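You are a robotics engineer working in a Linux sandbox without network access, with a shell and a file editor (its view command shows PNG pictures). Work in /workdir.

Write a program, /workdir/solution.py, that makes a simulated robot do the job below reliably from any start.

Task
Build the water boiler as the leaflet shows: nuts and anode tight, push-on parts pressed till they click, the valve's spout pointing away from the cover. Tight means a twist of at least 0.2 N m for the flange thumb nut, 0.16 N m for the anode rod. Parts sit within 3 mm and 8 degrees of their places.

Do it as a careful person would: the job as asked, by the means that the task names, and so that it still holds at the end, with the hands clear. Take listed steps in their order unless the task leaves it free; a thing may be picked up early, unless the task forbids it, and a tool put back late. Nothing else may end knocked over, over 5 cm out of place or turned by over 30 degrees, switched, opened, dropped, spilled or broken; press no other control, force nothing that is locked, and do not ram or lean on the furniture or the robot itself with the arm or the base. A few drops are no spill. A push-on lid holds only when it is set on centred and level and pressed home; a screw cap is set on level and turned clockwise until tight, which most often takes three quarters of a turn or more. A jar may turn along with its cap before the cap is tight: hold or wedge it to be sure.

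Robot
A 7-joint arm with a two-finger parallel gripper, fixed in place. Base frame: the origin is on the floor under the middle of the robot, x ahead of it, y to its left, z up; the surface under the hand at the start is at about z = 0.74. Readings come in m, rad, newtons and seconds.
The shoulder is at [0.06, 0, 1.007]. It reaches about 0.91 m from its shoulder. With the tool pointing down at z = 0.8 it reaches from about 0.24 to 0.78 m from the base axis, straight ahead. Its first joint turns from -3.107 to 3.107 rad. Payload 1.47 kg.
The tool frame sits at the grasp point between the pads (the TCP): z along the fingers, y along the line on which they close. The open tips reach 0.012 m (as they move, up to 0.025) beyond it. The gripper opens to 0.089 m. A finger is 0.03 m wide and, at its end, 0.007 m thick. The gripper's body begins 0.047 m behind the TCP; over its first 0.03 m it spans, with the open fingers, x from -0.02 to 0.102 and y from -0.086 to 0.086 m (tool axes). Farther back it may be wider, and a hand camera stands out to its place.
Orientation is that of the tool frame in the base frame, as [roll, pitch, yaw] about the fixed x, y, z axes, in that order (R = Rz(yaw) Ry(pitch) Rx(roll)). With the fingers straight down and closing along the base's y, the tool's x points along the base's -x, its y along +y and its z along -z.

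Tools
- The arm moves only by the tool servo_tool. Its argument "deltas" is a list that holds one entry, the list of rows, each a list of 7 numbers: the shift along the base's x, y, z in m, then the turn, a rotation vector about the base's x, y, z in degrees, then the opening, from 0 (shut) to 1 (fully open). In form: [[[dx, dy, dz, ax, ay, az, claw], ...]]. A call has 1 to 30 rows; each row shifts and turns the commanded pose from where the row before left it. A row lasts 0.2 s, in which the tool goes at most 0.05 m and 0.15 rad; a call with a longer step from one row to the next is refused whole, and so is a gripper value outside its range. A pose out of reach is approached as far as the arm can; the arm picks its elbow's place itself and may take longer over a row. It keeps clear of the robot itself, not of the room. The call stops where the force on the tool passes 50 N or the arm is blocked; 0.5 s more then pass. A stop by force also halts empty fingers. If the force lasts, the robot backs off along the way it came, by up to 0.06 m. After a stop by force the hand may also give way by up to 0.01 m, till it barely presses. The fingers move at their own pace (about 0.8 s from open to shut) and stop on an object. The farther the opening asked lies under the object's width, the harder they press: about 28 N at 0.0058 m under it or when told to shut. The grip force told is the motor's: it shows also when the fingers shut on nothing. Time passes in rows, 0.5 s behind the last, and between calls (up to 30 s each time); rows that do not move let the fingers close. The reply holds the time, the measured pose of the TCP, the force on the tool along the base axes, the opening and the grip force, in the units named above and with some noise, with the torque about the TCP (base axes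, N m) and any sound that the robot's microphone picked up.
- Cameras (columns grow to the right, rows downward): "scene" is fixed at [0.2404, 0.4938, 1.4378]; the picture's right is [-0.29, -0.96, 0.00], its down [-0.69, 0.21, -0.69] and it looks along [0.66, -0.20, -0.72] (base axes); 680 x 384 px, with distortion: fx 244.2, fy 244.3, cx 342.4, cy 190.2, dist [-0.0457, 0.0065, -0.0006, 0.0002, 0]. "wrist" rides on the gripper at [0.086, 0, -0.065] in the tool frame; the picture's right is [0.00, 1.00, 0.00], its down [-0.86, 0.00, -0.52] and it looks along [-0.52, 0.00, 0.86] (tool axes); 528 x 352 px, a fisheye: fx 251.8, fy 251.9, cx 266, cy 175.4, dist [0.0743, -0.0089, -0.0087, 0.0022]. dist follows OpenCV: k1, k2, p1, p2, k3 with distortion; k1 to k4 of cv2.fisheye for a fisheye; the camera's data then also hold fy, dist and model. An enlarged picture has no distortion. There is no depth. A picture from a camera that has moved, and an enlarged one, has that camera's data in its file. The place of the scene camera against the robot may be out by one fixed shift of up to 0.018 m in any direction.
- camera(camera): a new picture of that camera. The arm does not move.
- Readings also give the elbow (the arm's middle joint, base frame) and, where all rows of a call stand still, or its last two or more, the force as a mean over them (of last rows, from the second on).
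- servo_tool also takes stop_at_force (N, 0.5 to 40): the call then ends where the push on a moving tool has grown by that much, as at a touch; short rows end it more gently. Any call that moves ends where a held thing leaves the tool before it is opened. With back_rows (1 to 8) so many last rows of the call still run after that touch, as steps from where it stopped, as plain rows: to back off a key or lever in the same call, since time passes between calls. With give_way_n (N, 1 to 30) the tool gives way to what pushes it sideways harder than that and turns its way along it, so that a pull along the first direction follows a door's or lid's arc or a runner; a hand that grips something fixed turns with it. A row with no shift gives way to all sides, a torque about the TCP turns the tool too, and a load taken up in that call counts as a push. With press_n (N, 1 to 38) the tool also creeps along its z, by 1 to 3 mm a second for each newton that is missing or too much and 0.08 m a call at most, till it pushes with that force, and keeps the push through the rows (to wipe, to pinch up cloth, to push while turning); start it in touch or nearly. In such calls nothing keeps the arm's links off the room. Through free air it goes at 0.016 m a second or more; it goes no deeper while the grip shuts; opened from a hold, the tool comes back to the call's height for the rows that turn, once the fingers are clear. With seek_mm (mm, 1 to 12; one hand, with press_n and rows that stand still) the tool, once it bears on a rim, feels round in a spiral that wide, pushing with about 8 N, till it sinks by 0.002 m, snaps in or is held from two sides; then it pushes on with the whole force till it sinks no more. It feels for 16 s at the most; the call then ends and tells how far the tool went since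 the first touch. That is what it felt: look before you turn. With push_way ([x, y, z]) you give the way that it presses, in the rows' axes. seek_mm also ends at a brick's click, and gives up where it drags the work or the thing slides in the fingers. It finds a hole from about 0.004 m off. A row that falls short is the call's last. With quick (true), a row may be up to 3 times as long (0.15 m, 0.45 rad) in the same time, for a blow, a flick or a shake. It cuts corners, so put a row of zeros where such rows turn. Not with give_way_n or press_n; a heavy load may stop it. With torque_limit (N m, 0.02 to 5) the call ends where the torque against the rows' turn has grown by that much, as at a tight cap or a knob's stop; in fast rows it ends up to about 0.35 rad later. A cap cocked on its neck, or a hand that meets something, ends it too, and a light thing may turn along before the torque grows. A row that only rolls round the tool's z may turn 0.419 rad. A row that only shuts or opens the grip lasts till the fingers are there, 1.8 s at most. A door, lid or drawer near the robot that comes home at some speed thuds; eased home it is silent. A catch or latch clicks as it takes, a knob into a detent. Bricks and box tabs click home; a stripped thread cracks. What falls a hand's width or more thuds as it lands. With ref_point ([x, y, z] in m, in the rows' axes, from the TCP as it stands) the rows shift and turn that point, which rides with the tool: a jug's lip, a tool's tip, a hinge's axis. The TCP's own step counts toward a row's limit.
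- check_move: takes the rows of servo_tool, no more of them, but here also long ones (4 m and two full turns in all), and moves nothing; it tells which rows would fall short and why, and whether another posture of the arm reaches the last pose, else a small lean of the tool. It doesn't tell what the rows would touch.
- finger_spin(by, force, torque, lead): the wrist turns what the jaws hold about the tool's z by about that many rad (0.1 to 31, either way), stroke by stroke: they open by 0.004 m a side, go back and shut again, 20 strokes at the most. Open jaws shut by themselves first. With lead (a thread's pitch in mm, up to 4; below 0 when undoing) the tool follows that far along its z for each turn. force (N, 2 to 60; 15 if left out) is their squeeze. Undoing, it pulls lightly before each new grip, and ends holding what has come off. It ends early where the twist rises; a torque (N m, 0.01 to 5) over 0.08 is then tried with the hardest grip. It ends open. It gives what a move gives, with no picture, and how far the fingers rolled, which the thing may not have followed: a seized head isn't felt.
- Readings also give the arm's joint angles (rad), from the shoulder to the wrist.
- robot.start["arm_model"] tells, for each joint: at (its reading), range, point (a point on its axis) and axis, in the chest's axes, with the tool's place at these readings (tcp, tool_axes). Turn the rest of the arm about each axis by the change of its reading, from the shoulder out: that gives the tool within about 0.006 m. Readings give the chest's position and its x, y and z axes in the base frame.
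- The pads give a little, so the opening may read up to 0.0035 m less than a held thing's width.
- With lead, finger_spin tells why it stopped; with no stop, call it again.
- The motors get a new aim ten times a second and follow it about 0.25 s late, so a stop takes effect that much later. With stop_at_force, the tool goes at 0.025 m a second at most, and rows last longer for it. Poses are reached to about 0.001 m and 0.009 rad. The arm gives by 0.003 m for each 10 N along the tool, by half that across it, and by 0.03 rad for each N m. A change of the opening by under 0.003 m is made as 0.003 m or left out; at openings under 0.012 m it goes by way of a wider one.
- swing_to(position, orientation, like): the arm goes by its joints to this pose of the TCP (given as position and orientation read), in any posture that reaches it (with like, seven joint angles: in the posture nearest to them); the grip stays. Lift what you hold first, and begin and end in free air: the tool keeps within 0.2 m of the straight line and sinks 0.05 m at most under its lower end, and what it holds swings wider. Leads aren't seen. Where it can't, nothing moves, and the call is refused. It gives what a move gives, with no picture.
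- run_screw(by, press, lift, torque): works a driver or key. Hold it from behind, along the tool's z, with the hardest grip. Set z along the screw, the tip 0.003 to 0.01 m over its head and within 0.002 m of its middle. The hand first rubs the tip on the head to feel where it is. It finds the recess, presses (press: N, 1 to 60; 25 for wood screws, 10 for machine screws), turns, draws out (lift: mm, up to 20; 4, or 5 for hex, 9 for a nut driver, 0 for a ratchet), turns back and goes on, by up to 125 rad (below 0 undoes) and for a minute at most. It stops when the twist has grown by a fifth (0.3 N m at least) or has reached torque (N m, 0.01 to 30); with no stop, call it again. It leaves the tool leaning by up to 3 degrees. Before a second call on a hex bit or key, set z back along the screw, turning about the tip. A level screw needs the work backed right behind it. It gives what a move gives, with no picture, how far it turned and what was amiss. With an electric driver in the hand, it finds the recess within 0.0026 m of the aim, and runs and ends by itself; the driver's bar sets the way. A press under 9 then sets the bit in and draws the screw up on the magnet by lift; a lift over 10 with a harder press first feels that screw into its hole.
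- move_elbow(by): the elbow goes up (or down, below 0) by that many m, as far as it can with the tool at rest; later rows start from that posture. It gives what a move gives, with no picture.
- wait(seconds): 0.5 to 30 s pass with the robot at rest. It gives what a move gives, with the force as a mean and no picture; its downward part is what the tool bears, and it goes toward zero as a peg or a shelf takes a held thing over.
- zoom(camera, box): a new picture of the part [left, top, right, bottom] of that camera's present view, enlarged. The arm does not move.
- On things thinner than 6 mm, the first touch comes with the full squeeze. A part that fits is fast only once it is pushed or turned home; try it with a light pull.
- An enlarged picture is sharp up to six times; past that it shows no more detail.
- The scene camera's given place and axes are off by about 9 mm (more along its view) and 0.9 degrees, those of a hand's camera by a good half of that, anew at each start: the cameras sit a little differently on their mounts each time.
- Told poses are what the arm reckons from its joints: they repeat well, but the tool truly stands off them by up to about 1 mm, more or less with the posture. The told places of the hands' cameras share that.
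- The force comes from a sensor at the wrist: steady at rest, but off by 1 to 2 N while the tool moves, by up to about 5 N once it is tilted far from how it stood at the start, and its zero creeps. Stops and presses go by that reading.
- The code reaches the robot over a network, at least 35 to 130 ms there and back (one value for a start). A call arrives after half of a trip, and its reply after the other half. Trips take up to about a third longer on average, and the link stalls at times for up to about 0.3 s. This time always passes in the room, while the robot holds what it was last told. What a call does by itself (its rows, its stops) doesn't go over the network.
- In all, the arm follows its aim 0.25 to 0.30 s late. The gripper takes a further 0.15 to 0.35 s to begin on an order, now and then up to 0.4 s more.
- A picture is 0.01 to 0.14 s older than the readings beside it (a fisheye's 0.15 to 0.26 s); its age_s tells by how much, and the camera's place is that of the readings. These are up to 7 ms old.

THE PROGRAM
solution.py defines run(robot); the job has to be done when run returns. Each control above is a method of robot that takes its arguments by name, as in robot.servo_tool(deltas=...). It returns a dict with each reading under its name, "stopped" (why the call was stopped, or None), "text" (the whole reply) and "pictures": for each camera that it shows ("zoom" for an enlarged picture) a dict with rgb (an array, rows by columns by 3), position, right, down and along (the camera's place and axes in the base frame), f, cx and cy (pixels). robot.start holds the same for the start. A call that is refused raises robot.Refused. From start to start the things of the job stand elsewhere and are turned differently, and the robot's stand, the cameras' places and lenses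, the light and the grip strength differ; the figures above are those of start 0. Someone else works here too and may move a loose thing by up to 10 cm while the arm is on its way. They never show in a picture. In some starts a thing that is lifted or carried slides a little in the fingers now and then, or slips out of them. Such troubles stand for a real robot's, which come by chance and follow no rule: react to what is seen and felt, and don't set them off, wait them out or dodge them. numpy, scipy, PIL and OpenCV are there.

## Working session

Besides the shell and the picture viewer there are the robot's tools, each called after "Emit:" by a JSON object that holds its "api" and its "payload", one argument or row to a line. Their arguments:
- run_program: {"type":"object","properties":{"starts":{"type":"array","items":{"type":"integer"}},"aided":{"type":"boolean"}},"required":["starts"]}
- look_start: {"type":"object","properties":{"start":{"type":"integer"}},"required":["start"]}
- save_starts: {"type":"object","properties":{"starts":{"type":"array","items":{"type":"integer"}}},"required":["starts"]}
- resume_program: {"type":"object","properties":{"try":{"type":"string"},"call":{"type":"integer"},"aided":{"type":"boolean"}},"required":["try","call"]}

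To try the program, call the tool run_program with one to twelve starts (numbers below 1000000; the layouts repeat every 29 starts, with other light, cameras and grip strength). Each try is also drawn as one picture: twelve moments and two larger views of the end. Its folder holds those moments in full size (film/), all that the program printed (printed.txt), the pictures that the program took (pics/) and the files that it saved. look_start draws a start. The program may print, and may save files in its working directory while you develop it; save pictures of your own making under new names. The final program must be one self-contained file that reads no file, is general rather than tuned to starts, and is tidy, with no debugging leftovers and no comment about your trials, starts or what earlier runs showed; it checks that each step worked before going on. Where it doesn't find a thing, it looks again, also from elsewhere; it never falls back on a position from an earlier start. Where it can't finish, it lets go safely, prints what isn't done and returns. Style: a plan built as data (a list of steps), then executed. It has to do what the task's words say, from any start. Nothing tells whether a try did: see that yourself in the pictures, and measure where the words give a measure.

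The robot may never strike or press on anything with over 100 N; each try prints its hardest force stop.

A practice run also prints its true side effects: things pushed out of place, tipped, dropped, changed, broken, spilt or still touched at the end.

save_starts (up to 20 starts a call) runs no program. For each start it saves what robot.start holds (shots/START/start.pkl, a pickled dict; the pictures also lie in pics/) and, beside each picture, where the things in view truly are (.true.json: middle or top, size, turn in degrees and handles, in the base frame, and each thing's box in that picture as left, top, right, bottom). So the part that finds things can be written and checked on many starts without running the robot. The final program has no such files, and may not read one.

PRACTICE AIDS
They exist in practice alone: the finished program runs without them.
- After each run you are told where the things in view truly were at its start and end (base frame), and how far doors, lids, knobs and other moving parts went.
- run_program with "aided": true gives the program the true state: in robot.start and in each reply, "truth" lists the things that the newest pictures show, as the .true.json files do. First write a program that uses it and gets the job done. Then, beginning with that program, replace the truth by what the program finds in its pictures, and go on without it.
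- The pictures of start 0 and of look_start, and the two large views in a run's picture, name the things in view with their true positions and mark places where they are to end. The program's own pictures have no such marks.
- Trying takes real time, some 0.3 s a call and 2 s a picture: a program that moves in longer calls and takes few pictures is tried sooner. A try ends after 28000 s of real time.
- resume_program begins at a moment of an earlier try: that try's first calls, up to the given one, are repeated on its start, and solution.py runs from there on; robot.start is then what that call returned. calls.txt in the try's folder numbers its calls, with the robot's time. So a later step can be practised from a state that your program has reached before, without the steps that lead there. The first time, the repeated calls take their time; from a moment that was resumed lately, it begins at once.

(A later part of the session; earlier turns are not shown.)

```bash
cd /workdir && cat runs/032_start199/printed.txt | head; cat ex/hook.py; cat dev.py; cat trc.py; grep -n "^ *\[13[34][0-9]\]" runs/032_start199/log.txt | cut -c1-260 | sed -n 5,14p
```

```text
# ======== dev hooks
import traceback, sys
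REC=[]; TRACE=[]; G={}
def _wrap(cls,name,pre=None,post=None):
    f=getattr(cls,name)
    def g(self,*a,**k):
        if pre: pre(self,*a,**k)
        r=f(self,*a,**k)
        if post: post(self,r,*a,**k)
        return r
    setattr(cls,name,g)
def _n(): return G['R'].n
def _kind(shape): return next((k for k,s in SHAPES.items() if s is shape),'tank' if shape.reach>.15 else 'gasket')
def _lean(a): return round(np.arctan2(a[2,0],-a[2,2])/DEG)
_wrap(Arm,'enlarge',post=lambda s,p,b:setattr(p,'n',_n()))
_fit=fit_shape
def fit_shape(pictures,shape,pose,play,axes=None,others=(),pivot=None):
    out,share=_fit(pictures,shape,pose,play,axes,others,pivot)
    who=[f.name for f in traceback.extract_stack()[-4:-1]]
    if not {'search','offers','refresh','fit_mount','calibrate','find_pose','appraise'}&set(who):
        p=pictures[0]; w=who[-1] if who[-1]!='measure' else who[-2]
        if w=='fit_held' and play[0]!=2: return out,share
        o=Outline(p,shape,out,1,others,count=1500)
        REC.append(dict(n=p.n,who=w,kind=_kind(shape),pose=pose,out=out,share=share,play=play,width=p.width,tool=p.tool,px=np.float32(o.pixels),border=o.border))
        c=shape.middle if pivot is None else pivot
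        print(f'   fit[{p.n}] {w} {_kind(shape)} d',((apply(out,c)-apply(pose,c))/MM).round(1),(turn_between(pose,out)/DEG).round(1),round(share,2))
    return out,share
_fh=fit_held
def fit_held(p,shape,e,others,area):
    out=_fh(p,shape,e,others,area); REC[-1].update(final=out,things=_things(G['B'].scene),built=list(G.get('built',[])))
    if REC[-1]['share']<.7: print('   -> held d',((apply(out,shape.middle)-apply(e,shape.middle))/MM).round(1),(turn_between(e,out)/DEG).round(1))
    return out
def _truth(kind,near):
    l=[t for t in G['R'].truth if TRUE.get(t['name'])==kind]
    if l:
        t=min(l,key=lambda t:norm(np.array(t['centre'])-near)); return f"truth d{((np.array(t['centre'])-near)/MM).round()} tilt {t['tilt']} yaw {t['yaw']} z {[round(z/MM-740) for z in t['foot_top_z']]}"
    return ''
TRUE={'boiler tank':'tank','flange gasket':'gasket','heating element':'element','insulating bush':'bush','flange thumb nut':'nut','anode cap':'anode cap','terminal cover':'cover','thermostat knob':'knob','red pipe collar':'red collar','blue pipe collar':'blue collar','pipe end cap':'pipe cap','rod thermostat':'thermostat','anode rod':'anode','safety valve':'valve','pilot lens':'lamp'}
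def _take(s,t,g):
    a=t.pose@inverse(g.grip); b=g.target@inverse(g.grip)
    print(f' take[{_n()}] {t.kind} at',t.middle.round(3),'tilt',round(tilt(t.pose)/DEG),'lean',_lean(a),_lean(b),'roll',round(a[2,1],2),'cost',round(g.cost,1),'w',round(g.width/MM,1),round(g.opening/MM,1),'grip',(g.grip[:3,3]/MM).round(1),_truth(t.kind,t.middle))
_wrap(Handler,'take',_take,lambda s,r,t,g:print('   held w',s.arm.width,s.arm.reply['finger_force'],'f',s.arm.force,'q',s.arm.joints.round(2)))
_wrap(Handler,'release',lambda s:print(f'   release[{_n()}] foot',((inverse(s.scene.tank.pose)@s.arm.pose@s.grip)[:3,3]/MM).round(1),'tilt',round(tilt(s.arm.pose@s.grip)/DEG,1),'f',s.arm.force,_truth(s.held.kind,apply(s.arm.pose@s.grip,s.held.shape.middle))))
def _note(s,reply):
    B=G.get('B'); TRACE.append((_n(),reply['time'],s.pose,s.joints,s.force,s.width,reply['finger_force']))
    if B and B.held and (reply['stopped'] or 'heard' in reply['text']): print('      foot',((inverse(B.scene.tank.pose)@s.pose@B.grip)[:3,3]/MM).round(1))
_wrap(Arm,'note',post=lambda s,r,reply:_note(s,reply))
def _dump():
    B=G['B']; pickle.dump(dict(stud=STUD,corners=G.get('corners'),shoulder=B.scene.shoulder,model={k:G['R'].start[k] for k in('arm_model','chest position')},rec=REC,trace=TRACE,mount=B.arm.mount,told=B.arm.told_mount,tint=B.arm.tint,things=[(t.kind,t.pose,t.trust) for t in B.scene.things]),open('rec.pkl','wb'))

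_wrap(Builder,'looks_home',post=lambda s,r,step,t:print(f'   LOOKS HOME {step.part} {r}'))
_wrap(Builder,'height_on_place',post=lambda s,r,step,t:np.isfinite(r) and print('   ON PLACE',round(r,1),t.trust))
_wrap(Builder,'spout_error',post=lambda s,r,step,t:print(f'   SPOUT[{_n()}] {r/DEG:.1f}'))
STUD=[]; PICS=[]
def _things(sc): return [(t.kind,t.pose,t.trust) for t in sc.things]
def _fresh_truth(kind):
    if 'truth' not in G['R'].start: return []
    G['R'].camera(camera='wrist'); return [t for t in G['R'].truth if TRUE.get(t['name'])==kind]
_wrap(Scene,'set_table',lambda s,c:G.update(corners=c))
_wrap(Pilot,'view_closely',post=lambda s,p,*a:p and PICS.append((p.n,p.width)))
def _study0(s,t,*seeds): PICS.clear(); STUD.append(dict(what='study',kind=t.kind,index=s.scene.things.index(t),seeds=[t.pose,*seeds],things=_things(s.scene),built=list(G.get('built',[]))))
def _study1(s,r,t,*seeds):
    tr=_fresh_truth(t.kind); STUD[-1].update(pics=list(PICS),pose=t.pose,trust=t.trust,truth=tr)
    print(f'  STUDY[{_n()}] {t.kind} views {len(PICS)} trust {t.trust:.2f} at',t.middle.round(3),'tilt',round(tilt(t.pose)/DEG),_truth(t.kind,t.middle))
_wrap(Pilot,'study',_study0,_study1)
def _suspect(s,r,P,t):
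    STUD.append(dict(what='suspect',kind=t.kind,index=s.things.index(t),things=_things(s),pics=[(p.n,p.width) for p in P],built=list(G.get('built',[])))); print(f'  suspect[{_n()}] {t.kind}',t.middle.round(3) if t.trust else None)
_wrap(Scene,'suspect',post=_suspect)
_wrap(Shape,'joined',lambda s,o,p:G.setdefault('built',[]).append((_kind(o),p)))
def _recover(s):
    e=sys.exc_info()[1]
    if e and not isinstance(e,Trouble): print('CRASH',traceback.format_exc())
_wrap(Handler,'recover',_recover)
_wrap(Arm,'nudge',post=lambda s,r,w:print('      nudge',(w/MM).round(1),'->',s.push.round(1),'z',round(s.pose[2,3]/MM,1)))
def _step(s,step): print(f'=== {step.part} [{_n()}] t',s.arm.reply['time'],'cpu',round(time.process_time()-G['t0'])); _dump()
_wrap(Builder,'build',_step)
_wrap(Builder,'survey',post=lambda s,r,*a:print('survey',' '.join(f'{t.kind}:{t.trust:.2f}' for t in s.scene.things)))
_wrap(Builder,'__init__',post=lambda s,r,robot:G.update(B=s))
_wrap(Trouble,'__init__',lambda s,m:print(f'TROUBLE[{_n()}]',m,[f.name for f in traceback.extract_stack()[-7:-2]]))
_run=run
def run(robot):
    cv2.setNumThreads(1); G['R']=Spy(robot); G['t0']=time.process_time()
    try: _run(G['R'])
    except Exception: print('CRASH',traceback.format_exc()); _print(traceback.format_exc()[-300:])
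    _dump()
import os
os.environ['OPENBLAS_NUM_THREADS']='1'; os.environ['OMP_NUM_THREADS']='1'
import sys,glob,json,pickle,os,time
_src=''.join(open(f).read() for f in sorted(glob.glob('/workdir/src/*.py')))
open('/workdir/_all.py','w').write(_src)
sys.path.insert(0,'/workdir')
from _all import *
from mont import mont,pic
np.set_printoptions(precision=4,suppress=True,linewidth=170)
def raw(f):
    d=json.load(open(f.replace('.png','.json'))); d['rgb']=cv2.imread(f)[...,::-1].copy(); return d
def zooms(run): return sorted(glob.glob(f'/workdir/runs/{run}*/pics/*_zoom.png'),key=lambda f:int(os.path.basename(f).split('_')[0]))
TOLD=None
def told_of(run):
    d=json.load(open(glob.glob(f'/workdir/runs/{run}*/pics/000_wrist.json')[0])); return d
NOM=pose_of((.0871,.0001,-.0648),Rotation.from_matrix(np.array([[0,1,0],[-.856,0,-.517],[-.517,0,.856]]).T).as_matrix())
def load(f,mount=NOM,w=.0887): return Picture(raw(f),NOM,mount,w)
def draw(p,items,scale=1,others=()):
    im=cv2.resize(p.rgb[...,::-1].astype('u1'),None,fx=scale,fy=scale,interpolation=cv2.INTER_CUBIC)
    for sh,po in items:
        o=Outline(p,sh,po,1,others,count=3000)
        for u,b in zip(o.pixels,o.border): cv2.circle(im,tuple(int(v) for v in ((u+.5)*scale-.5)*16),8,(0,255,0) if b else (255,0,255),-1,cv2.LINE_AA,4)
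    return im
def fit_dims(make,dims,fixed,obs,poses,posefree,mount,fitmount,spreads=(5,4,3,2,1.5,1.2,1,1),sig=1.5,told=NOM):
    """obs: list of (picture, pose index); posefree: 6 plays in mm/deg (base axes)"""
    names=[k for k in dims if k not in fixed]; dims=dict(dims); d0=dict(dims); poses=list(poses); nd=len(names); n=nd+6*len(poses)+6
    play=np.r_[[sig]*nd,np.tile(np.array(posefree)*np.repeat([MM,DEG],3),len(poses)),np.repeat([10*MM,1*DEG],3)*fitmount]
    for spread in spreads:
        sh=make(**dims); alt=[make(**{**dims,k:dims[k]+1e-4}) for k in names]; H=np.eye(n); g=np.zeros(n); g[:nd]=[(d0[k]-dims[k])/sig for k in names]; ss=[]
        for p,i in obs:
            p.remount(mount); o=Outline(p,sh,poses[i],int(2*spread+2),count=1500)
            if len(o.points)<5: continue
            gap=max(3*p.pixel_size(apply(poses[i],sh.middle)),sh.reach/60); E=sh.edges(poses[i],p.eye,gap); J=np.zeros((len(o.points),n))
            for j,a in enumerate(alt):
                E2=a.edges(poses[i],p.eye,gap)
                if E2.shape==E.shape: J[:,j]=((E2[o.index,:3]-E[o.index,:3])*o.slope).sum(1)/1e-4
            J[:,nd+6*i:nd+6*i+6]=o.motion(pose_of(poses[i][:3,3])); J[:,-6:]=-o.motion(p.camera); J*=play
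            off,st=o.nearest(spread); w=o.weight*st/(1+(off/spread)**2)**2; H+=J.T@(J*w[:,None]); g+=J.T@(off*w); ss.append(np.sqrt((w*off**2).sum()/w.sum()))
        s=np.linalg.solve(H,g)*play
        for j,k in enumerate(names): dims[k]+=s[j]
        for i in range(len(poses)): poses[i]=moved(poses[i],pose_of(poses[i][:3,3]),s[nd+6*i:nd+6*i+6])
        mount=mount@shift(*s[-6:-3])@turn(*s[-3:])
    for p,i in obs: p.remount(mount)
    print({k:round(float(v),2) for k,v in dims.items()},'rms',np.round(ss,2))
    return dims,poses,mount
def survey_data(s):
    D=pickle.load(open(f'/workdir/data/{s}.pkl','rb'))
    for k in('tiles','cal'):
        for d in D[k]: d['rgb']=cv2.imdecode(d['rgb'],1)
    return D

def lying(foot,axis,x=None):
    z=unit(axis); x=unit(np.cross(UP,z)) if x is None else unit(x-z*(z@x)); return pose_of(foot,np.c_[x,np.cross(z,x),z])
NAMES={'boiler tank':'tank','flange gasket':'gasket','heating element':'element','insulating bush':'bush','flange thumb nut':'nut','anode cap':'anode cap','terminal cover':'cover','thermostat knob':'knob','red pipe collar':'red collar','blue pipe collar':'blue collar','pipe end cap':'pipe cap','rod thermostat':'thermostat','anode rod':'anode','safety valve':'valve'}
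def colour_samples(P,things,out,n=60):
    rng=np.random.default_rng(0)
    for p in P:
        vis=[(k,po) for k,po in things if p.holds(p.project(apply(po,SHAPES[k].skin))).any()]
        for k,po in vis:
            u=p.project(apply(po,SHAPES[k].skin)); lo,hi=np.clip(u.min(0)-14,3,524),np.clip(u.max(0)+14,3,524); px=rng.uniform(lo,hi,(400,2)); labs=[]
            for d in((0,0),(1.7,0),(-1.7,0),(0,1.7),(0,-1.7)):
                rays=p.rays(px+d); far=np.full(len(px),9.); lab=np.full(len(px),'table',object)
                for k2,p2 in vis+[('hand',p.tool)]:
                    sh=SHAPES.get(k2) or hand_at(p.width).shape; t,wi=sh.cast(p2,p.eye,rays); m=t<far; far[m]=t[m]; lab[m]=np.array([k2+'/'+x.colour for x in sh.solids],object)[wi[m]]
                labs.append(lab)
            ok=np.all([l==labs[0] for l in labs],0); v=sample(p.tones,px[None])[0]
            for l in set(labs[0][ok]):
                if l.startswith(k+'/') or (l=='table' and k not in('element','stand','leaflet','anode')): out.setdefault(l,[]).append(v[ok&(labs[0]==l)][:n])
def fit_tone(v):
    w=np.ones(len(v))
    for _ in range(15):
        m=np.average(v,0,w); d=v-m; C=(d*w[:,None]).T@d/len(v); m2=(d@np.linalg.inv(C)*d).sum(1); w=(6+3)/(6+m2)
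    L=np.linalg.cholesky(C+np.diag([.1,.015,.012])**2)
    return tuple(round(float(x),2) for x in np.r_[m,L[np.tril_indices(3)]])
def tiles(s):
    M,T=pickle.load(open('/workdir/data/cal.pkl','rb'))[s]; D=survey_data(s); P=[Picture(d,D['told'],M,.0887) for d in D['tiles']]; t=table_tint(P)
    for p in P: p.tint=t
    return D,P,T
def rgbmosaic(P,z=.74,cell=.002):
    X,Y=np.meshgrid(np.arange(1.2,-.3,-cell),np.arange(1.1,-.8,-cell),indexing='ij'); G=np.stack([X,Y,0*X+z],-1); im=np.zeros((*X.shape,3),'u1'); best=np.full(X.shape,1e9)
    for p in P:
        u=p.project(G); d=norm(u-[264,240]); m=p.holds(u)&(d<best); im[m]=sample(p.rgb,u)[m][:,::-1]; best[m]=d[m]
    return im,lambda q:np.int32(np.stack([(1.1-q[...,1])/cell,(1.2-q[...,0])/cell],-1))
ALL=[0,7,10,21,1,4,8,13,18,19,22,23,24,25,27,28]

def recs(run,s):
    d=f'/workdir/runs/{run}_start{s}'; D=pickle.load(open(d+'/rec.pkl','rb'))
    def picture(r): return Picture(raw(pic(d,r['n'])),D['told'],D['mount'],r['width'],D['tint'])
    return D,picture

def studies(run,s):
    d=f'/workdir/keep/{run}_start{s}'; D=pickle.load(open(d+'/rec.pkl','rb')); D['dir']=d
    D['stud']=[r for r in D['stud'] if r.get('pics')]
    for r in D['stud']: r['n']=r['pics'][-1][0]
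    return D
def state(D,n,what=None):
    r=min((r for r in D['stud'] if what in(None,r['what'])),key=lambda r:abs(r['n']-n)) if not isinstance(n,dict) else n
    sc=Scene(D['shoulder']); sc.set_table(D['corners']); sc.things=[Thing(k,SHAPES[k],p,t) for k,p,t in r['things']]; sc.tank=sc.things[0]
    for k,p in r['built']: sc.tank.shape=sc.tank.shape.joined(SHAPES[k],p)
    return r,sc,sc.things[r['index']],[Picture(raw(pic(D['dir'],m)),D['told'],D['mount'],w,D['tint']) for m,w in r['pics']]
def builder(D,sc):
    B=Builder.__new__(Builder); B.arm=Arm.__new__(Arm); B.arm.kinematics=Kinematics(D['model']); B.arm.mount=D['mount']; B.scene=sc; B.held=None; return B

def survey_of(d):
    D=pickle.load(open(d+'/rec.pkl','rb')); ns=[int(l.split()[0]) for l in open(d+'/calls.txt') if 'zoom' in l]
    P=[]
    for f in sorted(glob.glob(d+'/pics/*_zoom.png'),key=lambda f:int(os.path.basename(f).split('_')[0]))[:20]:
        p=Picture(raw(f),D['told'],D['mount'],.0887,D['tint'])
        if P and abs(p.f-P[0].f)>1: break
        P.append(p)
    sc=Scene(D['shoulder'] if 'shoulder' in D else np.array([.06,0,1.007])); sc.set_table(table_outline(TopView(P)))
    sc.tank.pose,sc.tank.trust=D['things'][0][1],.9
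    return D,P,sc
def true_of(start):
    out={}
    for f in glob.glob(f'/workdir/shots/{start%29}/pics/*.true.json'):
        T=json.load(open(f)); T=T if isinstance(T,list) else next(v for v in T.values() if isinstance(v,list))
        for t in T: out.setdefault(t['name'],t)
    return out
exec(open('dev.py').read())
run,s,a,b=sys.argv[1:5]
D=pickle.load(open(f'keep/{run}_start{s}/rec.pkl','rb'))
for n,t,p,q,f,w,ff in D['trace']:
    if int(a)<=n<=int(b): print(n,round(t),p[:3,3].round(3),p[:3,2].round(2),q.round(2),f,w,ff)
445:  [1344] servo_tool {} t 2640.2 p [0.112, 0.5014, 1.0197] f [-1.6, -0.2, -3.1] tq [0.14, -0.22, -0.07] w 0.0887 0.2 | stops so far: 1 
446:  [1345] swing_to {} t 2641.5 p [0.1118, 0.5017, 1.0198] f [-1.6, 0.1, -2.7] tq [0.11, -0.25, -0.08] w 0.0887 0.1 | stops so far: 1 
447:  [1346] servo_tool {} t 2642.3 p [0.1116, 0.5017, 1.0197] f [-1.6, 0.2, -2.7] tq [0.09, -0.24, -0.07] w 0.0887 0.0 | stops so far: 1 
448:  [1348] servo_tool {} t 2647.2 p [0.1474, 0.5277, 0.8524] f [-1.9, 0.2, -2.7] tq [-0.03, -0.27, 0.01] w 0.0887 0.2 | stops so far: 1 
449:  [1349] servo_tool {} t 2648.0 p [0.1486, 0.5282, 0.8323] f [-1.8, 0.1, -2.6] tq [-0.02, -0.25, 0.01] w 0.0887 0.0 | stops so far: 1 
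```

View /workdir/runs/032_start199/film.png

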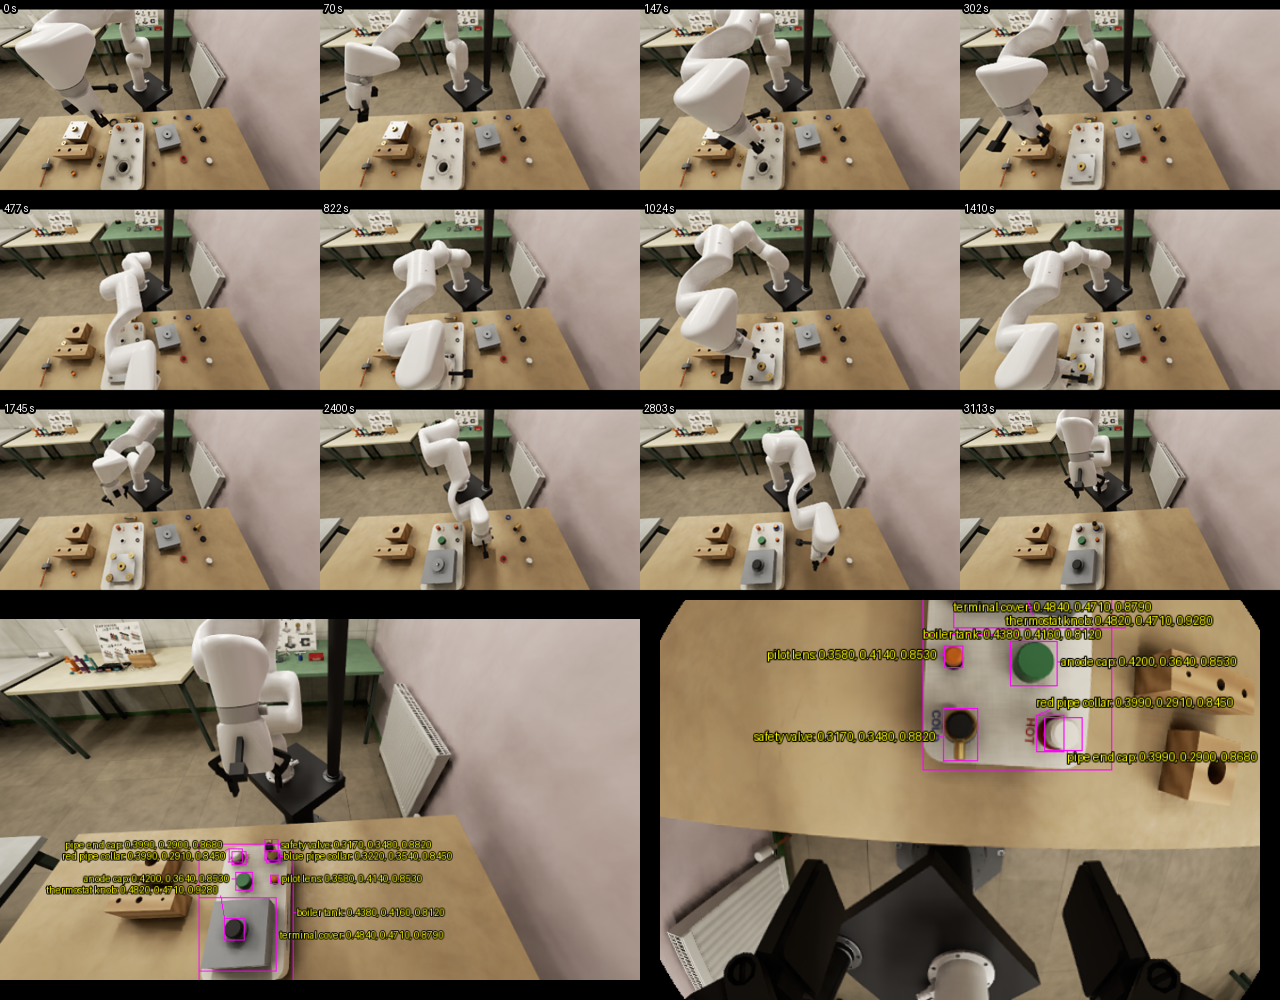

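```bash
cd /workdir && python3 trc.py 032 199 1333 1343; cat > ex/fa.py <<'E'
exec(open('dev.py').read())
D=studies('032',199)
r,sc,t,P=state(D,1325)
K=Kinematics(D['model'])
print(sc.tank.pose)
for n,t_,p,q,f,w,ff in D['trace']:
    if n in(1336,1337,1339,1340):
        T,pts,ax=K.forward(q); print(n); print(np.c_[pts,ax])
        sk=K.forearm(q); print('room',sc.relief(t).room(sk,16).min(),'dist',sc.tank.shape.distance(sc.tank.pose,sk).min())
        print('joint dists',sc.tank.shape.distance(sc.tank.pose,pts))
        skin=sc.tank.skin
        back=ax[4]*np.sign(ax[4]@(pts[3]-pts[4])); 
        F=pose_of(pts[4],np.c_[np.cross(ax[5],back),ax[5],back])
        loc=apply(inverse(F),skin); k=np.argsort(norm(loc))[:4]; print(loc[k]/MM)
        print('tcp in F',apply(inverse(F),T[:3,3])/MM, 'elbow',apply(inverse(F),pts[3])/MM,'p5',apply(inverse(F),pts[5])/MM,'p6',apply(inverse(F),pts[6])/MM)
E
python3 ex/fa.py; grep -l "leant" keep/*/log.txt runs/*/log.txt; grep -c "pop" keep/03*/log.txt keep/028*/log.txt keep/027*/log.txt | grep -v ":0"
```

```text
1333 2620 [0.102 0.575 0.781] [ 0.43 -0.26 -0.87] [ 1.43  0.86  0.33  1.37 -0.67  1.37 -0.62] [-1.5 -0.2 -2.3] 0.0332 27.4
1334 2621 [0.101 0.575 0.818] [ 0.43 -0.26 -0.87] [ 1.42  0.81  0.35  1.35 -0.65  1.43 -0.65] [-1.6 -0.1 -2.3] 0.0332 27.0
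1335 2626 [0.134 0.562 0.817] [-0.85 -0.04 -0.52] [ 0.57  1.1   0.83  1.39  0.2   1.33 -2.05] [-2.2  0.1 -1.8] 0.0332 27.3
1336 2627 [0.134 0.561 0.795] [-0.85 -0.04 -0.52] [ 0.58  1.14  0.82  1.38  0.18  1.31 -2.07] [-1.7  0.3 -2.1] 0.0332 27.6
1337 2628 [0.134 0.561 0.795] [-0.85 -0.04 -0.52] [ 0.58  1.14  0.82  1.38  0.18  1.31 -2.07] [-2.2  0.1 -2. ] 0.0332 27.1
1339 2630 [0.134 0.56  0.782] [-0.85 -0.03 -0.52] [ 0.58  1.16  0.81  1.39  0.18  1.29 -2.1 ] [-2.4  0.  -1.9] 0.0332 27.3
1340 2631 [0.135 0.56  0.774] [-0.85 -0.03 -0.52] [ 0.58  1.18  0.81  1.38  0.17  1.28 -2.1 ] [-2.1  0.1 -2. ] 0.0332 27.2
1341 2633 [0.133 0.561 0.774] [-0.85 -0.04 -0.52] [ 0.59  1.18  0.81  1.37  0.17  1.29 -2.1 ] [-2.2  0.  -1.8] 0.0437 0.1
1342 2634 [0.133 0.561 0.814] [-0.85 -0.04 -0.52] [ 0.56  1.11  0.84  1.4   0.19  1.32 -2.07] [-2.3  0.  -1.9] 0.0437 0.1
1343 2635 [0.133 0.561 0.839] [-0.85 -0.04 -0.52] [ 0.55  1.07  0.86  1.41  0.2   1.34 -2.04] [-2.2 -0.1 -1.9] 0.0887 0.1
[[-0.6149  0.7886  0.      0.4361]
 [-0.7886 -0.6149  0.      0.4164]
 [ 0.      0.      1.      0.7397]
 [ 0.      0.      0.      1.    ]]
1336
[[ 0.06    0.      1.0069  0.      0.      1.    ]
 [ 0.06    0.      1.0069 -0.5506  0.8347  0.    ]
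 [ 0.2826  0.1468  1.1285  0.7595  0.501   0.4149]
 [ 0.2738  0.187   1.0959 -0.629   0.4034  0.6645]
 [ 0.3291  0.5041  0.9556 -0.0147  0.8485 -0.5289]
 [ 0.3291  0.5041  0.9556 -0.4779  0.4587  0.7491]
 [ 0.2622  0.5678  0.874  -0.8532 -0.0396 -0.5201]]
room -0.0109760894876052 dist 0.013080101376250397
joint dists [0.4332 0.4332 0.3092 0.2698 0.0915 0.0915 0.1444]
[[ 22.4396 -88.0636  10.54  ]
 [ 31.835  -87.2111   2.2482]
 [ 41.2304 -86.3585  -6.0435]
 [ 18.1523 -96.1167   4.8541]]
tcp in F [-219.4143    0.0175 -136.2202] elbow [-76.2005 -13.9879 342.4787] p5 [0. 0. 0.] p6 [-74.5165   0.0321 -98.2113]
1337
[[ 0.06    0.      1.0069  0.      0.      1.    ]
 [ 0.06    0.      1.0069 -0.549   0.8358  0.    ]
 [ 0.2827  0.1462  1.129   0.7598  0.499   0.4167]
 [ 0.2741  0.1865  1.0964 -0.6297  0.4054  0.6627]
 [ 0.3295  0.5032  0.9552 -0.014   0.847  -0.5314]
 [ 0.3295  0.5032  0.9552 -0.4786  0.461   0.7473]
 [ 0.2627  0.5666  0.8733 -0.8526 -0.0409 -0.5209]]
room -0.011272200106160257 dist 0.013179492631757389
joint dists [0.4332 0.4332 0.3099 0.2703 0.0905 0.0905 0.1431]
[[ 22.3442 -87.1335   9.6547]
 [ 31.7469 -86.2639   1.3729]
 [ 41.1495 -85.3942  -6.9089]
 [ 18.0554 -95.1667   3.9419]]
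tcp in F [-219.4143    0.0175 -136.2202] elbow [-76.2005 -13.9879 342.4787] p5 [0. 0. 0.] p6 [-74.5165   0.0321 -98.2113]
1339
[[ 0.06    0.      1.0069  0.      0.      1.    ]
 [ 0.06    0.      1.0069 -0.5473  0.8369  0.    ]
 [ 0.285   0.1471  1.1236  0.7676  0.502   0.3984]
 [ 0.2761  0.1869  1.0906 -0.6184  0.417   0.6661]
 [ 0.3281  0.5009  0.9423 -0.0259  0.8364 -0.5476]
 [ 0.3281  0.5009  0.9423 -0.4721  0.4726  0.7441]
 [ 0.2623  0.5648  0.8599 -0.8529 -0.0316 -0.5211]]
room 0.004770473017331245 dist 0.006829536050129274
joint dists [0.4332 0.4332 0.3043 0.2645 0.0838 0.0838 0.1398]
[[ 29.7025 -77.0274  14.339 ]
 [ 39.259  -75.9925   6.2546]
 [ 25.5891 -85.0268   8.4525]
 [ 48.8155 -74.9576  -1.8297]]
tcp in F [-215.5145    0.0163 -142.3098] elbow [-76.2966 -13.4542 342.4787] p5 [0. 0. 0.] p6 [ -71.7377    0.0321 -100.259 ]
1340
[[ 0.06    0.      1.0069  0.      0.      1.    ]
 [ 0.06    0.      1.0069 -0.5523  0.8336  0.    ]
 [ 0.2855  0.1494  1.1196  0.7695  0.5098  0.3846]
 [ 0.2762  0.1887  1.0861 -0.6138  0.4241  0.6659]
 [ 0.3277  0.5012  0.9345 -0.028   0.8313 -0.5552]
 [ 0.3277  0.5012  0.9345 -0.4723  0.4785  0.7403]
 [ 0.2623  0.5649  0.8517 -0.8518 -0.0318 -0.5229]]
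room -0.0027886925836231313 dist 0.005351625193486975
joint dists [0.4332 0.4332 0.2998 0.2601 0.081  0.081  0.1388]
[[ 32.7592 -71.7296  18.5703]
 [ 42.3658 -70.6373  10.5531]
 [ 28.6833 -79.6875  12.602 ]
 [ 51.9724 -69.5451   2.536 ]]
tcp in F [-214.5131    0.0161 -143.8149] elbow [-76.3759 -12.9962 342.4787] p5 [0. 0. 0.] p6 [ -71.0341    0.0321 -100.7587]
keep/023_start2/log.txt
keep/027_start128/log.txt
keep/028_start147/log.txt
keep/032_start199/log.txt
runs/023_start2/log.txt
runs/027_start128/log.txt
runs/028_start147/log.txt
runs/032_start199/log.txt
keep/032_start197/log.txt:1
keep/032_start199/log.txt:2
keep/028_start150/log.txt:1
keep/028_start155/log.txt:1
keep/027_start123/log.txt:1
```

```bash
cd /workdir && grep -H "leant" keep/*/log.txt | cut -c1-330; grep -H -A1 "heard: pop" keep/*/log.txt | cut -c1-260; cat keep/*/log.txt | grep -o "| .*" | sed -e 's/^| //' | tr '/' '\n' | sed -e 's/[-0-9.]\+/N/g' -e 's/^ *//' -e 's/ *$//' | cut -c1-150 | sort | uniq -c | sort -rn | head -50
```

```text
keep/023_start2/log.txt:  [1098] servo_tool {'stop_at_force': 7} t 2324.4 p [0.0572, 0.5834, 0.7752] f [0.8, -0.8, -0.9] tq [0.1, 0.17, -0.11] w 0.0381 0.1 | the forearm leant on something, up to 19 N / stops so far: 1, the hardest at 52 N 
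keep/023_start2/log.txt:  [1099] servo_tool {'stop_at_force': 15} t 2326.8 p [0.0591, 0.5806, 0.8104] f [1.0, -0.9, -1.3] tq [0.11, 0.23, -0.13] w 0.0381 0.2 | the forearm leant on something, up to 18 N / stops so far: 1, the hardest at 52 N 
keep/027_start128/log.txt:  [920] servo_tool {'stop_at_force': 4} t 2159.0 p [0.3868, 0.4024, 0.7723] f [-0.4, 0.7, -1.0] tq [-0.04, -0.13, 0.11] w 0.0296 16.8 | the forearm leant on something, up to 21 N 
keep/027_start128/log.txt:  [921] servo_tool {} t 2160.2 p [0.3857, 0.4023, 0.771] f [-0.3, 0.8, 0.5] tq [-0.05, -0.1, 0.11] w 0.0392 0.1 | the forearm leant on something, up to 21 N 
keep/027_start128/log.txt:  [922] servo_tool {} t 2162.0 p [0.3835, 0.4, 0.8305] f [-0.5, 0.8, 0.3] tq [-0.04, -0.08, 0.11] w 0.0392 0.1 | the forearm leant on something, up to 18 N 
keep/028_start147/log.txt:  [1081] servo_tool {'stop_at_force': 7} t 2446.9 p [0.0575, 0.5823, 0.7708] f [0.0, 0.7, 0.6] tq [-0.07, -0.11, 0.12] w 0.0379 0.1 | the forearm leant on something, up to 11 N 
keep/028_start147/log.txt:  [1082] servo_tool {} t 2448.9 p [0.0571, 0.5831, 0.7711] f [-0.1, 0.7, 0.6] tq [-0.07, -0.16, 0.12] w 0.0221 27.6 | the forearm leant on something, up to 14 N 
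keep/028_start147/log.txt:  [1083] servo_tool {} t 2449.8 p [0.0571, 0.5831, 0.7711] f [0.0, 0.7, 0.7] tq [-0.07, -0.16, 0.12] w 0.0221 27.1 | the forearm leant on something, up to 14 N 
keep/028_start147/log.txt:  [1084] servo_tool {'stop_at_force': 10} t 2451.0 p [0.0585, 0.5806, 0.7775] f [-0.1, 0.9, -1.0] tq [-0.08, -0.12, 0.14] w 0.0221 27.4 | the forearm leant on something, up to 14 N 
keep/032_start199/log.txt:  [1340] servo_tool {'stop_at_force': 4} t 2631.4 p [0.1353, 0.5605, 0.7738] f [-2.1, 0.1, -2.0] tq [-0.02, 0.08, 0.03] w 0.0332 27.2 | the forearm leant on something, up to 19 N / heard: pop / stops so far: 1 / stopped in row 3: the arm was blocked; the commanded pose is now the measured one 
keep/019_start20/log.txt:  [929] servo_tool {} t 2215.7 p [0.5231, -0.1147, 0.9379] f [-1.3, 2.0, -2.2] tq [-0.27, -0.16, -0.04] w 0.0496 1.2 | heard: pop / stops so far: 1, the hardest at 51 N / stopped in row 12: the force on the tool passed its limit at 51 
keep/019_start20/log.txt-TROUBLE[929] the arm did not get where it was going (stopped in row 12: the force on the tool passed its limit at 51 N (the readings are from after the stop); the commanded pose is now the measured one) ['fetch', 'g', 'take', 'travel',
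--
keep/023_start22/log.txt:  [881] servo_tool {'stop_at_force': 10} t 2055.7 p [0.6122, 0.0996, 0.9014] f [0.6, 0.1, 0.6] tq [-0.01, 0.07, -0.01] w 0.036 27.3 | heard: pop 
keep/023_start22/log.txt-      foot [120.2  49.7 134.7]
--
keep/023_start5/log.txt:  [1036] servo_tool {'stop_at_force': 5} t 2387.8 p [0.4383, -0.0579, 0.8927] f [-0.3, 0.0, 1.8] tq [-0.04, -0.05, 0.01] w 0.0348 17.3 | heard: pop / stopped in row 2: the force on the tool changed by as much as was asked; the commanded
keep/023_start5/log.txt-      foot [121.3 -52.  123.1]
--
keep/027_start123/log.txt:  [1024] servo_tool {} t 2308.0 p [0.4412, -0.0647, 0.94] f [-1.7, 0.7, 15.4] tq [-0.03, 0.11, 0.01] w 0.0 22.1 | heard: pop 
keep/027_start123/log.txt-      nudge [-0.3  0.  -2.5] -> [-1.7  0.7 14.5] z 940.0
--
keep/028_start150/log.txt:  [1041] servo_tool {} t 2467.5 p [0.4321, -0.0599, 0.9424] f [0.0, 0.4, -2.1] tq [-0.04, -0.02, -0.03] w 0.0299 27.5 | heard: pop 
keep/028_start150/log.txt-      foot [122.  -50.5 156.3]
--
keep/028_start155/log.txt:  [959] servo_tool {} t 2175.4 p [0.5361, 0.0178, 0.8896] f [-3.3, 0.0, 11.0] tq [0.06, 0.08, 0.02] w 0.03 27.4 | heard: pop 
keep/028_start155/log.txt-      foot [121.8  49.3 116.6]
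--
keep/032_start197/log.txt:  [1332] servo_tool {} t 2545.5 p [0.5061, 0.104, 0.9428] f [1.4, -0.7, -1.1] tq [0.11, 0.2, -0.02] w 0.03 27.2 | heard: pop 
keep/032_start197/log.txt-      foot [122.1 -50.8 155.8]
--
keep/032_start199/log.txt:  [1340] servo_tool {'stop_at_force': 4} t 2631.4 p [0.1353, 0.5605, 0.7738] f [-2.1, 0.1, -2.0] tq [-0.02, 0.08, 0.03] w 0.0332 27.2 | the forearm leant on something, up to 19 N / heard: pop / stops so far: 1 / stopped in row 3: the 
keep/032_start199/log.txt-      foot [  79.6 -337.3    3. ]
--
keep/032_start199/log.txt:  [1635] servo_tool {} t 3092.7 p [0.3224, 0.3561, 0.9399] f [-1.8, -0.7, 3.7] tq [-0.1, -0.17, 0.01] w 0.0 22.9 | heard: pop / stops so far: 1 
keep/032_start199/log.txt-      nudge [-0.1 -0.1 -2.5] -> [-0.3 -0.8  6.2] z 939.9
   2137 stopped in row N: the force on the tool changed by as much as was asked; the commanded pose now lies on the row's line, as far along as the tool got
   1488 strokes: N
   1488 fingers rolled: N
   1477 stops so far: N, the hardest at N N
    413 heard: snap
    293 stopped: the twist at the wrist rose to the torque asked for
    290 stops so far: N
    184 the tool went since the first touch: [N, N, N]
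    101 stopped in row N: it sank and bears again, or is held from two sides; the commanded pose is now the measured one
     90 out of reach, approached as far as the arm can: row N
     64 
     47 stopped in row N: the held thing left the tool; the commanded pose is now the measured one
     47 out of reach, approached as far as the arm can: row N (row N: the arm would meet the robot's body; short by N m and N rad)
     15 stopped in row N: the force on the tool passed its limit at N N (the readings are from after the stop); the commanded pose is now the measured one
     15 heard: thud
     11 stopped in row N: the arm was blocked (arm near the robot's body); the commanded pose is now the measured one
     11 out of reach, approached as far as the arm can: row N (row N: the arm is stretched; short by N m and N rad)
     10 the forearm leant on something, up to N N
      9 heard: pop
      6 stopped: the arm has no room for the strokes
      1 stopped in row N: the arm was blocked; the commanded pose is now the measured one
      1 stopped in row N: the arm was blocked (hand on something outside); the commanded pose is now the measured one
```

```bash
cd /workdir && for r in 028_start150 032_start197 028_start155 027_start123; do echo == $r; grep -E "heard|^===" keep/$r/log.txt | sed -e "s/ t [0-9.]* p \[[^]]*\]//" -e "s/ tq \[[^]]*\]//" | cut -c1-130 | sed -n '/=== thermostat/,$p'; done; grep -B6 -A6 "heard: pop" keep/032_start197/log.txt | cut -c1-200
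```

```text
== 028_start150
=== thermostat [548] t 1685.0 cpu 97
  [652] servo_tool {} f [-5.1, -1.3, 26.5] w 0.016 0.8 | heard: snap 
=== anode cap [658] t 1867.4 cpu 114
  [685] servo_tool {} f [-6.0, -1.2, 19.3] w 0.0371 26.8 | heard: snap 
=== cover [692] t 1915.2 cpu 117
  [720] servo_tool {} f [-6.2, -0.8, 23.1] w 0.0473 27.9 | heard: snap 
=== lamp [727] t 1975.3 cpu 129
  [804] servo_tool {} f [-6.9, -0.1, 17.9] w 0.0 21.9 | heard: snap 
=== knob [809] t 2102.1 cpu 138
  [837] servo_tool {} f [-4.0, -0.2, 22.2] w 0.034 27.2 | heard: snap 
=== blue collar [844] t 2159.6 cpu 146
=== red collar [896] t 2245.1 cpu 163
=== pipe cap [921] t 2285.2 cpu 168
  [968] servo_tool {} f [-5.0, 1.1, 22.4] w 0.0 21.9 | heard: snap 
=== valve [974] t 2362.9 cpu 171
  [1041] servo_tool {} f [0.0, 0.4, -2.1] w 0.0299 27.5 | heard: pop 
  [1042] servo_tool {} f [-0.3, 0.3, -1.9] w 0.0299 27.7 | heard: snap 
  [1064] servo_tool {} f [-4.0, 1.0, 13.9] w 0.0 22.3 | heard: snap 
== 032_start197
=== thermostat [769] t 1692.4 cpu 101
  [858] servo_tool {} f [-3.3, -1.3, 19.9] w 0.016 0.8 | heard: snap 
=== anode cap [864] t 1845.0 cpu 115
  [911] servo_tool {} f [-3.9, -1.0, 26.7] w 0.0372 27.2 | heard: snap 
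=== cover [919] t 1924.3 cpu 123
  [951] servo_tool {} f [-3.6, -0.7, 24.5] w 0.0468 26.8 | heard: snap 
=== lamp [958] t 1978.0 cpu 128
  [1060] servo_tool {} f [-2.6, -2.1, 13.9] w 0.0 21.7 | heard: snap 
=== knob [1065] t 2129.2 cpu 140
  [1115] servo_tool {} f [-2.2, -0.6, 22.1] w 0.034 27.6 | heard: snap 
=== blue collar [1123] t 2213.2 cpu 148
=== red collar [1152] t 2257.3 cpu 153
=== pipe cap [1201] t 2335.3 cpu 167
  [1229] servo_tool {} f [-4.0, -0.7, 16.4] w 0.0293 27.6 | heard: snap 
=== valve [1235] t 2386.6 cpu 170
  [1332] servo_tool {} f [1.4, -0.7, -1.1] w 0.03 27.2 | heard: pop 
  [1335] servo_tool {} f [1.1, -0.6, -0.9] w 0.03 26.4 | heard: snap 
  [1354] servo_tool {} f [-4.3, -2.3, 13.3] w 0.0 21.5 | heard: snap 
== 028_start155
=== thermostat [544] t 1550.1 cpu 91
  [644] servo_tool {} f [-4.5, 1.6, 20.5] w 0.0156 0.0 | heard: snap 
=== anode cap [649] t 1721.5 cpu 110
  [694] servo_tool {} f [-6.2, 1.4, 27.8] w 0.0 21.7 | heard: snap 
=== cover [700] t 1785.9 cpu 114
  [726] servo_tool {} f [-5.5, 2.4, 19.4] w 0.0472 26.8 | heard: snap 
=== lamp [733] t 1834.6 cpu 120
  [815] servo_tool {} f [-5.5, 2.0, 15.6] w 0.0 22.0 | heard: snap 
=== knob [820] t 1962.5 cpu 129
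  [848] servo_tool {} f [-3.3, 1.2, 23.7] w 0.0335 27.4 | heard: snap 
=== blue collar [855] t 2011.5 cpu 133
=== red collar [885] t 2058.8 cpu 140
=== pipe cap [932] t 2135.2 cpu 157
  [959] servo_tool {} f [-3.3, 0.0, 11.0] w 0.03 27.4 | heard: pop 
  [960] servo_tool {} f [-6.1, 0.1, 16.4] w 0.03 27.4 | heard: snap 
  [980] servo_tool {} f [-4.0, -0.4, 24.7] w 0.0 21.0 | heard: snap 
=== valve [986] t 2206.5 cpu 160
  [1123] servo_tool {} f [-4.2, 1.0, 14.5] w 0.0 22.2 | heard: snap 
== 027_start123
=== thermostat [554] t 1603.2 cpu 98
  [633] servo_tool {} f [-5.2, -0.7, 23.0] w 0.0156 0.7 | heard: snap 
=== anode cap [639] t 1739.5 cpu 109
  [685] servo_tool {} f [-6.1, 0.3, 16.9] w 0.0374 27.5 | heard: snap 
=== cover [691] t 1814.8 cpu 117
  [718] servo_tool {} f [-5.1, -1.3, 16.9] w 0.0472 27.4 | heard: snap 
=== lamp [725] t 1863.0 cpu 123
  [759] servo_tool {} f [-4.8, 1.2, 14.7] w 0.0 22.2 | heard: snap 
=== knob [764] t 1919.7 cpu 125
  [792] servo_tool {} f [-4.1, -1.1, 22.5] w 0.0339 27.9 | heard: snap 
=== blue collar [799] t 1971.6 cpu 129
=== red collar [854] t 2052.6 cpu 146
=== pipe cap [904] t 2129.5 cpu 163
  [933] servo_tool {} f [-0.7, 0.2, 19.8] w 0.0293 27.0 | heard: snap 
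=== valve [940] t 2180.7 cpu 167
  [1024] servo_tool {} f [-1.7, 0.7, 15.4] w 0.0 22.1 | heard: pop 
  [1025] servo_tool {} f [-1.8, 0.3, 18.3] w 0.0 22.2 | heard: snap 
  [1191] servo_tool {} f [-3.5, 1.7, 19.7] w 0.0 22.1 | heard: snap 
      foot [ 114.6 -347.6    0.1]
   release[1296] foot [ 114.6 -347.6    0.1] tilt 0.2 f [ 0.7 -1.3  0.6] 
  STUDY[1321] valve views 5 trust 0.88 at [0.487 0.401 0.769] tilt 0 
 take[1321] valve at [0.487 0.401 0.769] tilt 0 lean 0 0 roll -0.0 cost 0.9 w 30.0 46.0 grip [-0.  -0.  46.3] 
   fit[1324] take valve d [0.1 0.  0.3] [0. 0. 0.] 0.79
   held w 0.03 27.1 f [ 1.2 -0.6 -1.1] q [ 0.31  0.65  0.53  1.75 -0.41  0.86 -2.18]
  [1332] servo_tool {} t 2545.5 p [0.5061, 0.104, 0.9428] f [1.4, -0.7, -1.1] tq [0.11, 0.2, -0.02] w 0.03 27.2 | heard: pop 
      foot [122.1 -50.8 155.8]
   fit[1333] fit_held valve d [-0.1  0.1  0.4] [-0.1  0.2 -0. ] 0.78
   fit[1334] look_at_tank tank d [-0.2 -1.2 -0.2] [ 0.  -0.1 -0.1] 0.94
   fit[1334] look_at_tank tank d [-0.2 -1.2 -0.2] [ 0.  -0.1 -0.1] 0.94
   fit[1333] sight gasket d [-0.1  0.1  0. ] [ 0. -0. -0.] 0.89
  [1335] servo_tool {} t 2548.1 p [0.5056, 0.1031, 0.9241] f [1.1, -0.6, -0.9] tq [0.09, 0.16, -0.01] w 0.03 26.4 | heard: snap 
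```

```bash
cd /workdir && cat > ex/fa.py <<'E'
exec(open('dev.py').read())
for run,s,ns in(('023',2,(1096,1097,1098,1099)),('027',128,(919,920,921)),('028',147,(1080,1081,1082)),('032',199,(1339,1340))):
  D=studies(run,s)
  r=max((r for r in D['stud'] if r['n']<=ns[0]),key=lambda r:r['n'],default=None)
  recs_=[x for x in D['rec'] if 'things' in x]
  r=min(recs_+D['stud'],key=lambda x:abs(x['n']-ns[0]))
  sc=Scene(D['shoulder']); sc.set_table(D['corners']); sc.things=[Thing(k,SHAPES[k],p,t) for k,p,t in r['things']]; sc.tank=sc.things[0]
  for k,p in r['built']: sc.tank.shape=sc.tank.shape.joined(SHAPES[k],p)
  K=Kinematics(D['model']); print(run,s,r['n'],[k for k,p in r['built']][-1])
  for n,t_,p,q,f,w,ff in D['trace']:
    if n in ns:
        T,pts,ax=K.forward(q); qs=K.solve(p,0)
        sk=K.forearm(q); print(n,'q',q.round(2),'solved',qs.round(2),'room',sc.relief().room(sk,16).min().round(3),'planned room',sc.relief().room(K.forearm(qs),16).min().round(3))
        back=ax[4]*np.sign(ax[4]@(pts[3]-pts[4])); 
        F=pose_of(pts[4],np.c_[np.cross(ax[5],back),ax[5],back])
        print('    up in F',F[2,:3].round(2),'wrist',pts[4].round(3))
        for t in sc.things:
            if t.pose is None: continue
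            skin=apply(t.pose,np.vstack([x.skin(.004) for x in t.shape.solids])); loc=apply(inverse(F),skin)
            d=np.hypot(norm(loc[:,:2]),np.clip(loc[:,2],None,0)+np.clip(loc[:,2]-.34,0,None)); k=d.argmin()
            if d[k]<.13: print('    ',t.kind,(loc[k]/MM).round(),round(d[k]/MM),'z',round(skin[k,2],3))
E
python3 ex/fa.py
```

```text
023 2 1092 pipe cap
1097 q [ 0.66  1.05  0.81  1.51  0.33  1.16 -2.05] solved [ 1.14  0.86  0.13  1.47  0.89  1.4  -2.33] room 0.03 planned room 0.087
    up in F [0.3  0.77 0.57] wrist [0.257 0.514 0.968]
     tank [  11. -107.   27.] 108 z 0.904
1098 q [ 0.7   1.13  0.79  1.48  0.3   1.12 -2.09] solved [ 1.14  0.94  0.14  1.43  0.88  1.35 -2.38] room -0.008 planned room 0.05
    up in F [0.27 0.76 0.6 ] wrist [0.253 0.518 0.93 ]
     tank [ 10. -84.  58.] 85 z 0.904
1099 q [ 0.68  1.05  0.8   1.51  0.35  1.16 -2.06] solved [ 1.14  0.87  0.13  1.46  0.88  1.39 -2.34] room 0.026 planned room 0.082
    up in F [0.29 0.76 0.58] wrist [0.256 0.515 0.965]
     tank [  14. -105.   28.] 106 z 0.904
027 128 918 pipe cap
919 q [ 0.34  1.23  0.57  1.    0.14  1.81 -2.37] solved [ 0.58  1.16  0.09  0.98  0.5   1.89 -2.56] room 0.037 planned room 0.032
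    up in F [0.63 0.6  0.49] wrist [0.57  0.348 0.951]
     tank [-37. -79.  53.] 87 z 0.906
920 q [ 0.34  1.25  0.56  0.98  0.13  1.8  -2.38] solved [ 0.58  1.18  0.09  0.96  0.49  1.87 -2.56] room 0.033 planned room 0.026
    up in F [0.64 0.59 0.49] wrist [0.571 0.35  0.945]
     tank [-37. -75.  60.] 84 z 0.906
921 q [ 0.34  1.24  0.56  1.    0.13  1.79 -2.38] solved [ 0.58  1.17  0.09  0.97  0.49  1.86 -2.56] room 0.012 planned room 0.026
    up in F [0.64 0.59 0.5 ] wrist [0.569 0.349 0.945]
     tank [-36. -75.  58.] 84 z 0.906
028 147 1076 pipe cap
1080 q [ 0.68  1.04  0.8   1.52  0.35  1.15 -2.06] solved [ 1.14  0.85  0.13  1.47  0.89  1.39 -2.34] room 0.032 planned room 0.088
    up in F [0.3  0.76 0.57] wrist [0.252 0.515 0.969]
     tank [  11. -111.   28.] 112 z 0.903
1081 q [ 0.71  1.12  0.77  1.48  0.32  1.12 -2.1 ] solved [ 1.14  0.95  0.14  1.44  0.88  1.34 -2.38] room -0.008 planned room 0.048
    up in F [0.26 0.75 0.61] wrist [0.252 0.517 0.928]
     tank [ 12. -84.  57.] 85 z 0.903
1082 q [ 0.71  1.13  0.77  1.48  0.32  1.12 -2.1 ] solved [ 1.14  0.95  0.14  1.43  0.88  1.34 -2.37] room 0.02 planned room 0.047
    up in F [0.26 0.75 0.61] wrist [0.252 0.517 0.928]
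     tank [ 12. -84.  57.] 85 z 0.903
032 199 1338 lamp
1339 q [ 0.58  1.16  0.81  1.39  0.18  1.29 -2.1 ] solved [ 1.03  0.97  0.13  1.35  0.76  1.48 -2.41] room 0.005 planned room 0.056
    up in F [0.38 0.74 0.55] wrist [0.328 0.501 0.942]
     tank [ 30. -77.  14.] 83 z 0.904
1340 q [ 0.58  1.18  0.81  1.38  0.17  1.28 -2.1 ] solved [ 1.03  0.98  0.13  1.34  0.76  1.47 -2.41] room -0.003 planned room 0.049
    up in F [0.38 0.74 0.56] wrist [0.328 0.501 0.935]
     tank [ 33. -72.  19.] 79 z 0.904
```

```bash
cd /workdir; for d in keep/0{23,27,28,32}*; do echo -n "${d#keep/}:$(( $(grep -o "heard: [a-z, ]*" $d/log.txt | grep -o snap | wc -l) - $(grep -o "heard: [a-z, ]*" $d/log.txt | grep -o pop | wc -l) )) "; done; echo; cat ex/devrun.py; sed -n 1333,1342p runs/032_start199/calls.txt | cut -c1-300; cat keep/*/log.txt | grep -o "heard: [^/]*" | sort | uniq -c
```

```text
023_start1:7 023_start2:7 023_start21:3 023_start22:7 023_start23:7 023_start25:7 023_start26:7 023_start28:7 023_start3:7 023_start4:7 023_start5:7 023_start6:7 027_start116:7 027_start123:7 027_start125:7 027_start126:0 027_start127:7 027_start128:7 027_start129:7 027_start130:7 027_start134:7 027_start136:7 027_start137:7 027_start140:7 028_start146:7 028_start147:7 028_start148:7 028_start149:7 028_start150:7 028_start151:7 028_start153:7 028_start155:7 028_start160:0 028_start161:7 028_start162:7 028_start164:7 032_start184:7 032_start185:7 032_start189:7 032_start193:7 032_start194:7 032_start196:7 032_start197:7 032_start198:7 032_start199:6 032_start200:7 032_start201:7 032_start202:7 


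# ======== dev helpers
import pickle, time, os
_log=open('log.txt','w',buffering=1); _print=print
def print(*a,**k): _print(*a,**k,file=_log)
class Spy:
    "wraps the robot, counts calls, logs"
    def __init__(s, robot, n=0, start=None):
        s.r=robot; s.n=n; s.start=start or robot.start; s.Refused=robot.Refused; s.truth=robot.start.get('truth',[]); s.verbose=False
    def __getattr__(s,name):
        def f(**k):
            try: r=getattr(s.r,name)(**k)
            except s.Refused as e:
                print(f'  [{s.n}] {name} REFUSED {e}'); raise
            s.n+=1
            if 'truth' in r: s.truth=r['truth']
            known=('time','position','orientation','force','wrist_torque','gripper_width','finger_force','joint angles','elbow','joints allow','chest','mean force')
            extra=[l for l in r['text'].split('\n') if not l.startswith(known)]
            if name not in('zoom','camera','check_move','move_elbow') and (s.verbose or extra or r['stopped']):
                print(f'  [{s.n}] {name}',{a:b for a,b in k.items() if a not in('deltas','like','position','orientation')},'t',r['time'],'p',r['position'],'f',r['force'],'tq',r['wrist_torque'],'w',r['gripper_width'],r['finger_force'],'|',' / '.join(extra),'' if not r['stopped'] or any(r['stopped'] in l for l in extra) else r['stopped'])
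            return r
        return f
np.set_printoptions(precision=4,suppress=True,linewidth=200)
1333 2619.6 s servo_tool
1334 2620.7 s servo_tool
1335 2626.1 s servo_tool
1336 2626.8 s servo_tool
1337 2627.8 s servo_tool
1338 2627.9 s zoom
1339 2630.2 s servo_tool
1340 2631.4 s servo_tool
1341 2632.6 s servo_tool
1342 2634.0 s servo_tool
      9 heard: pop 
    413 heard: snap 
     15 heard: thud 
```

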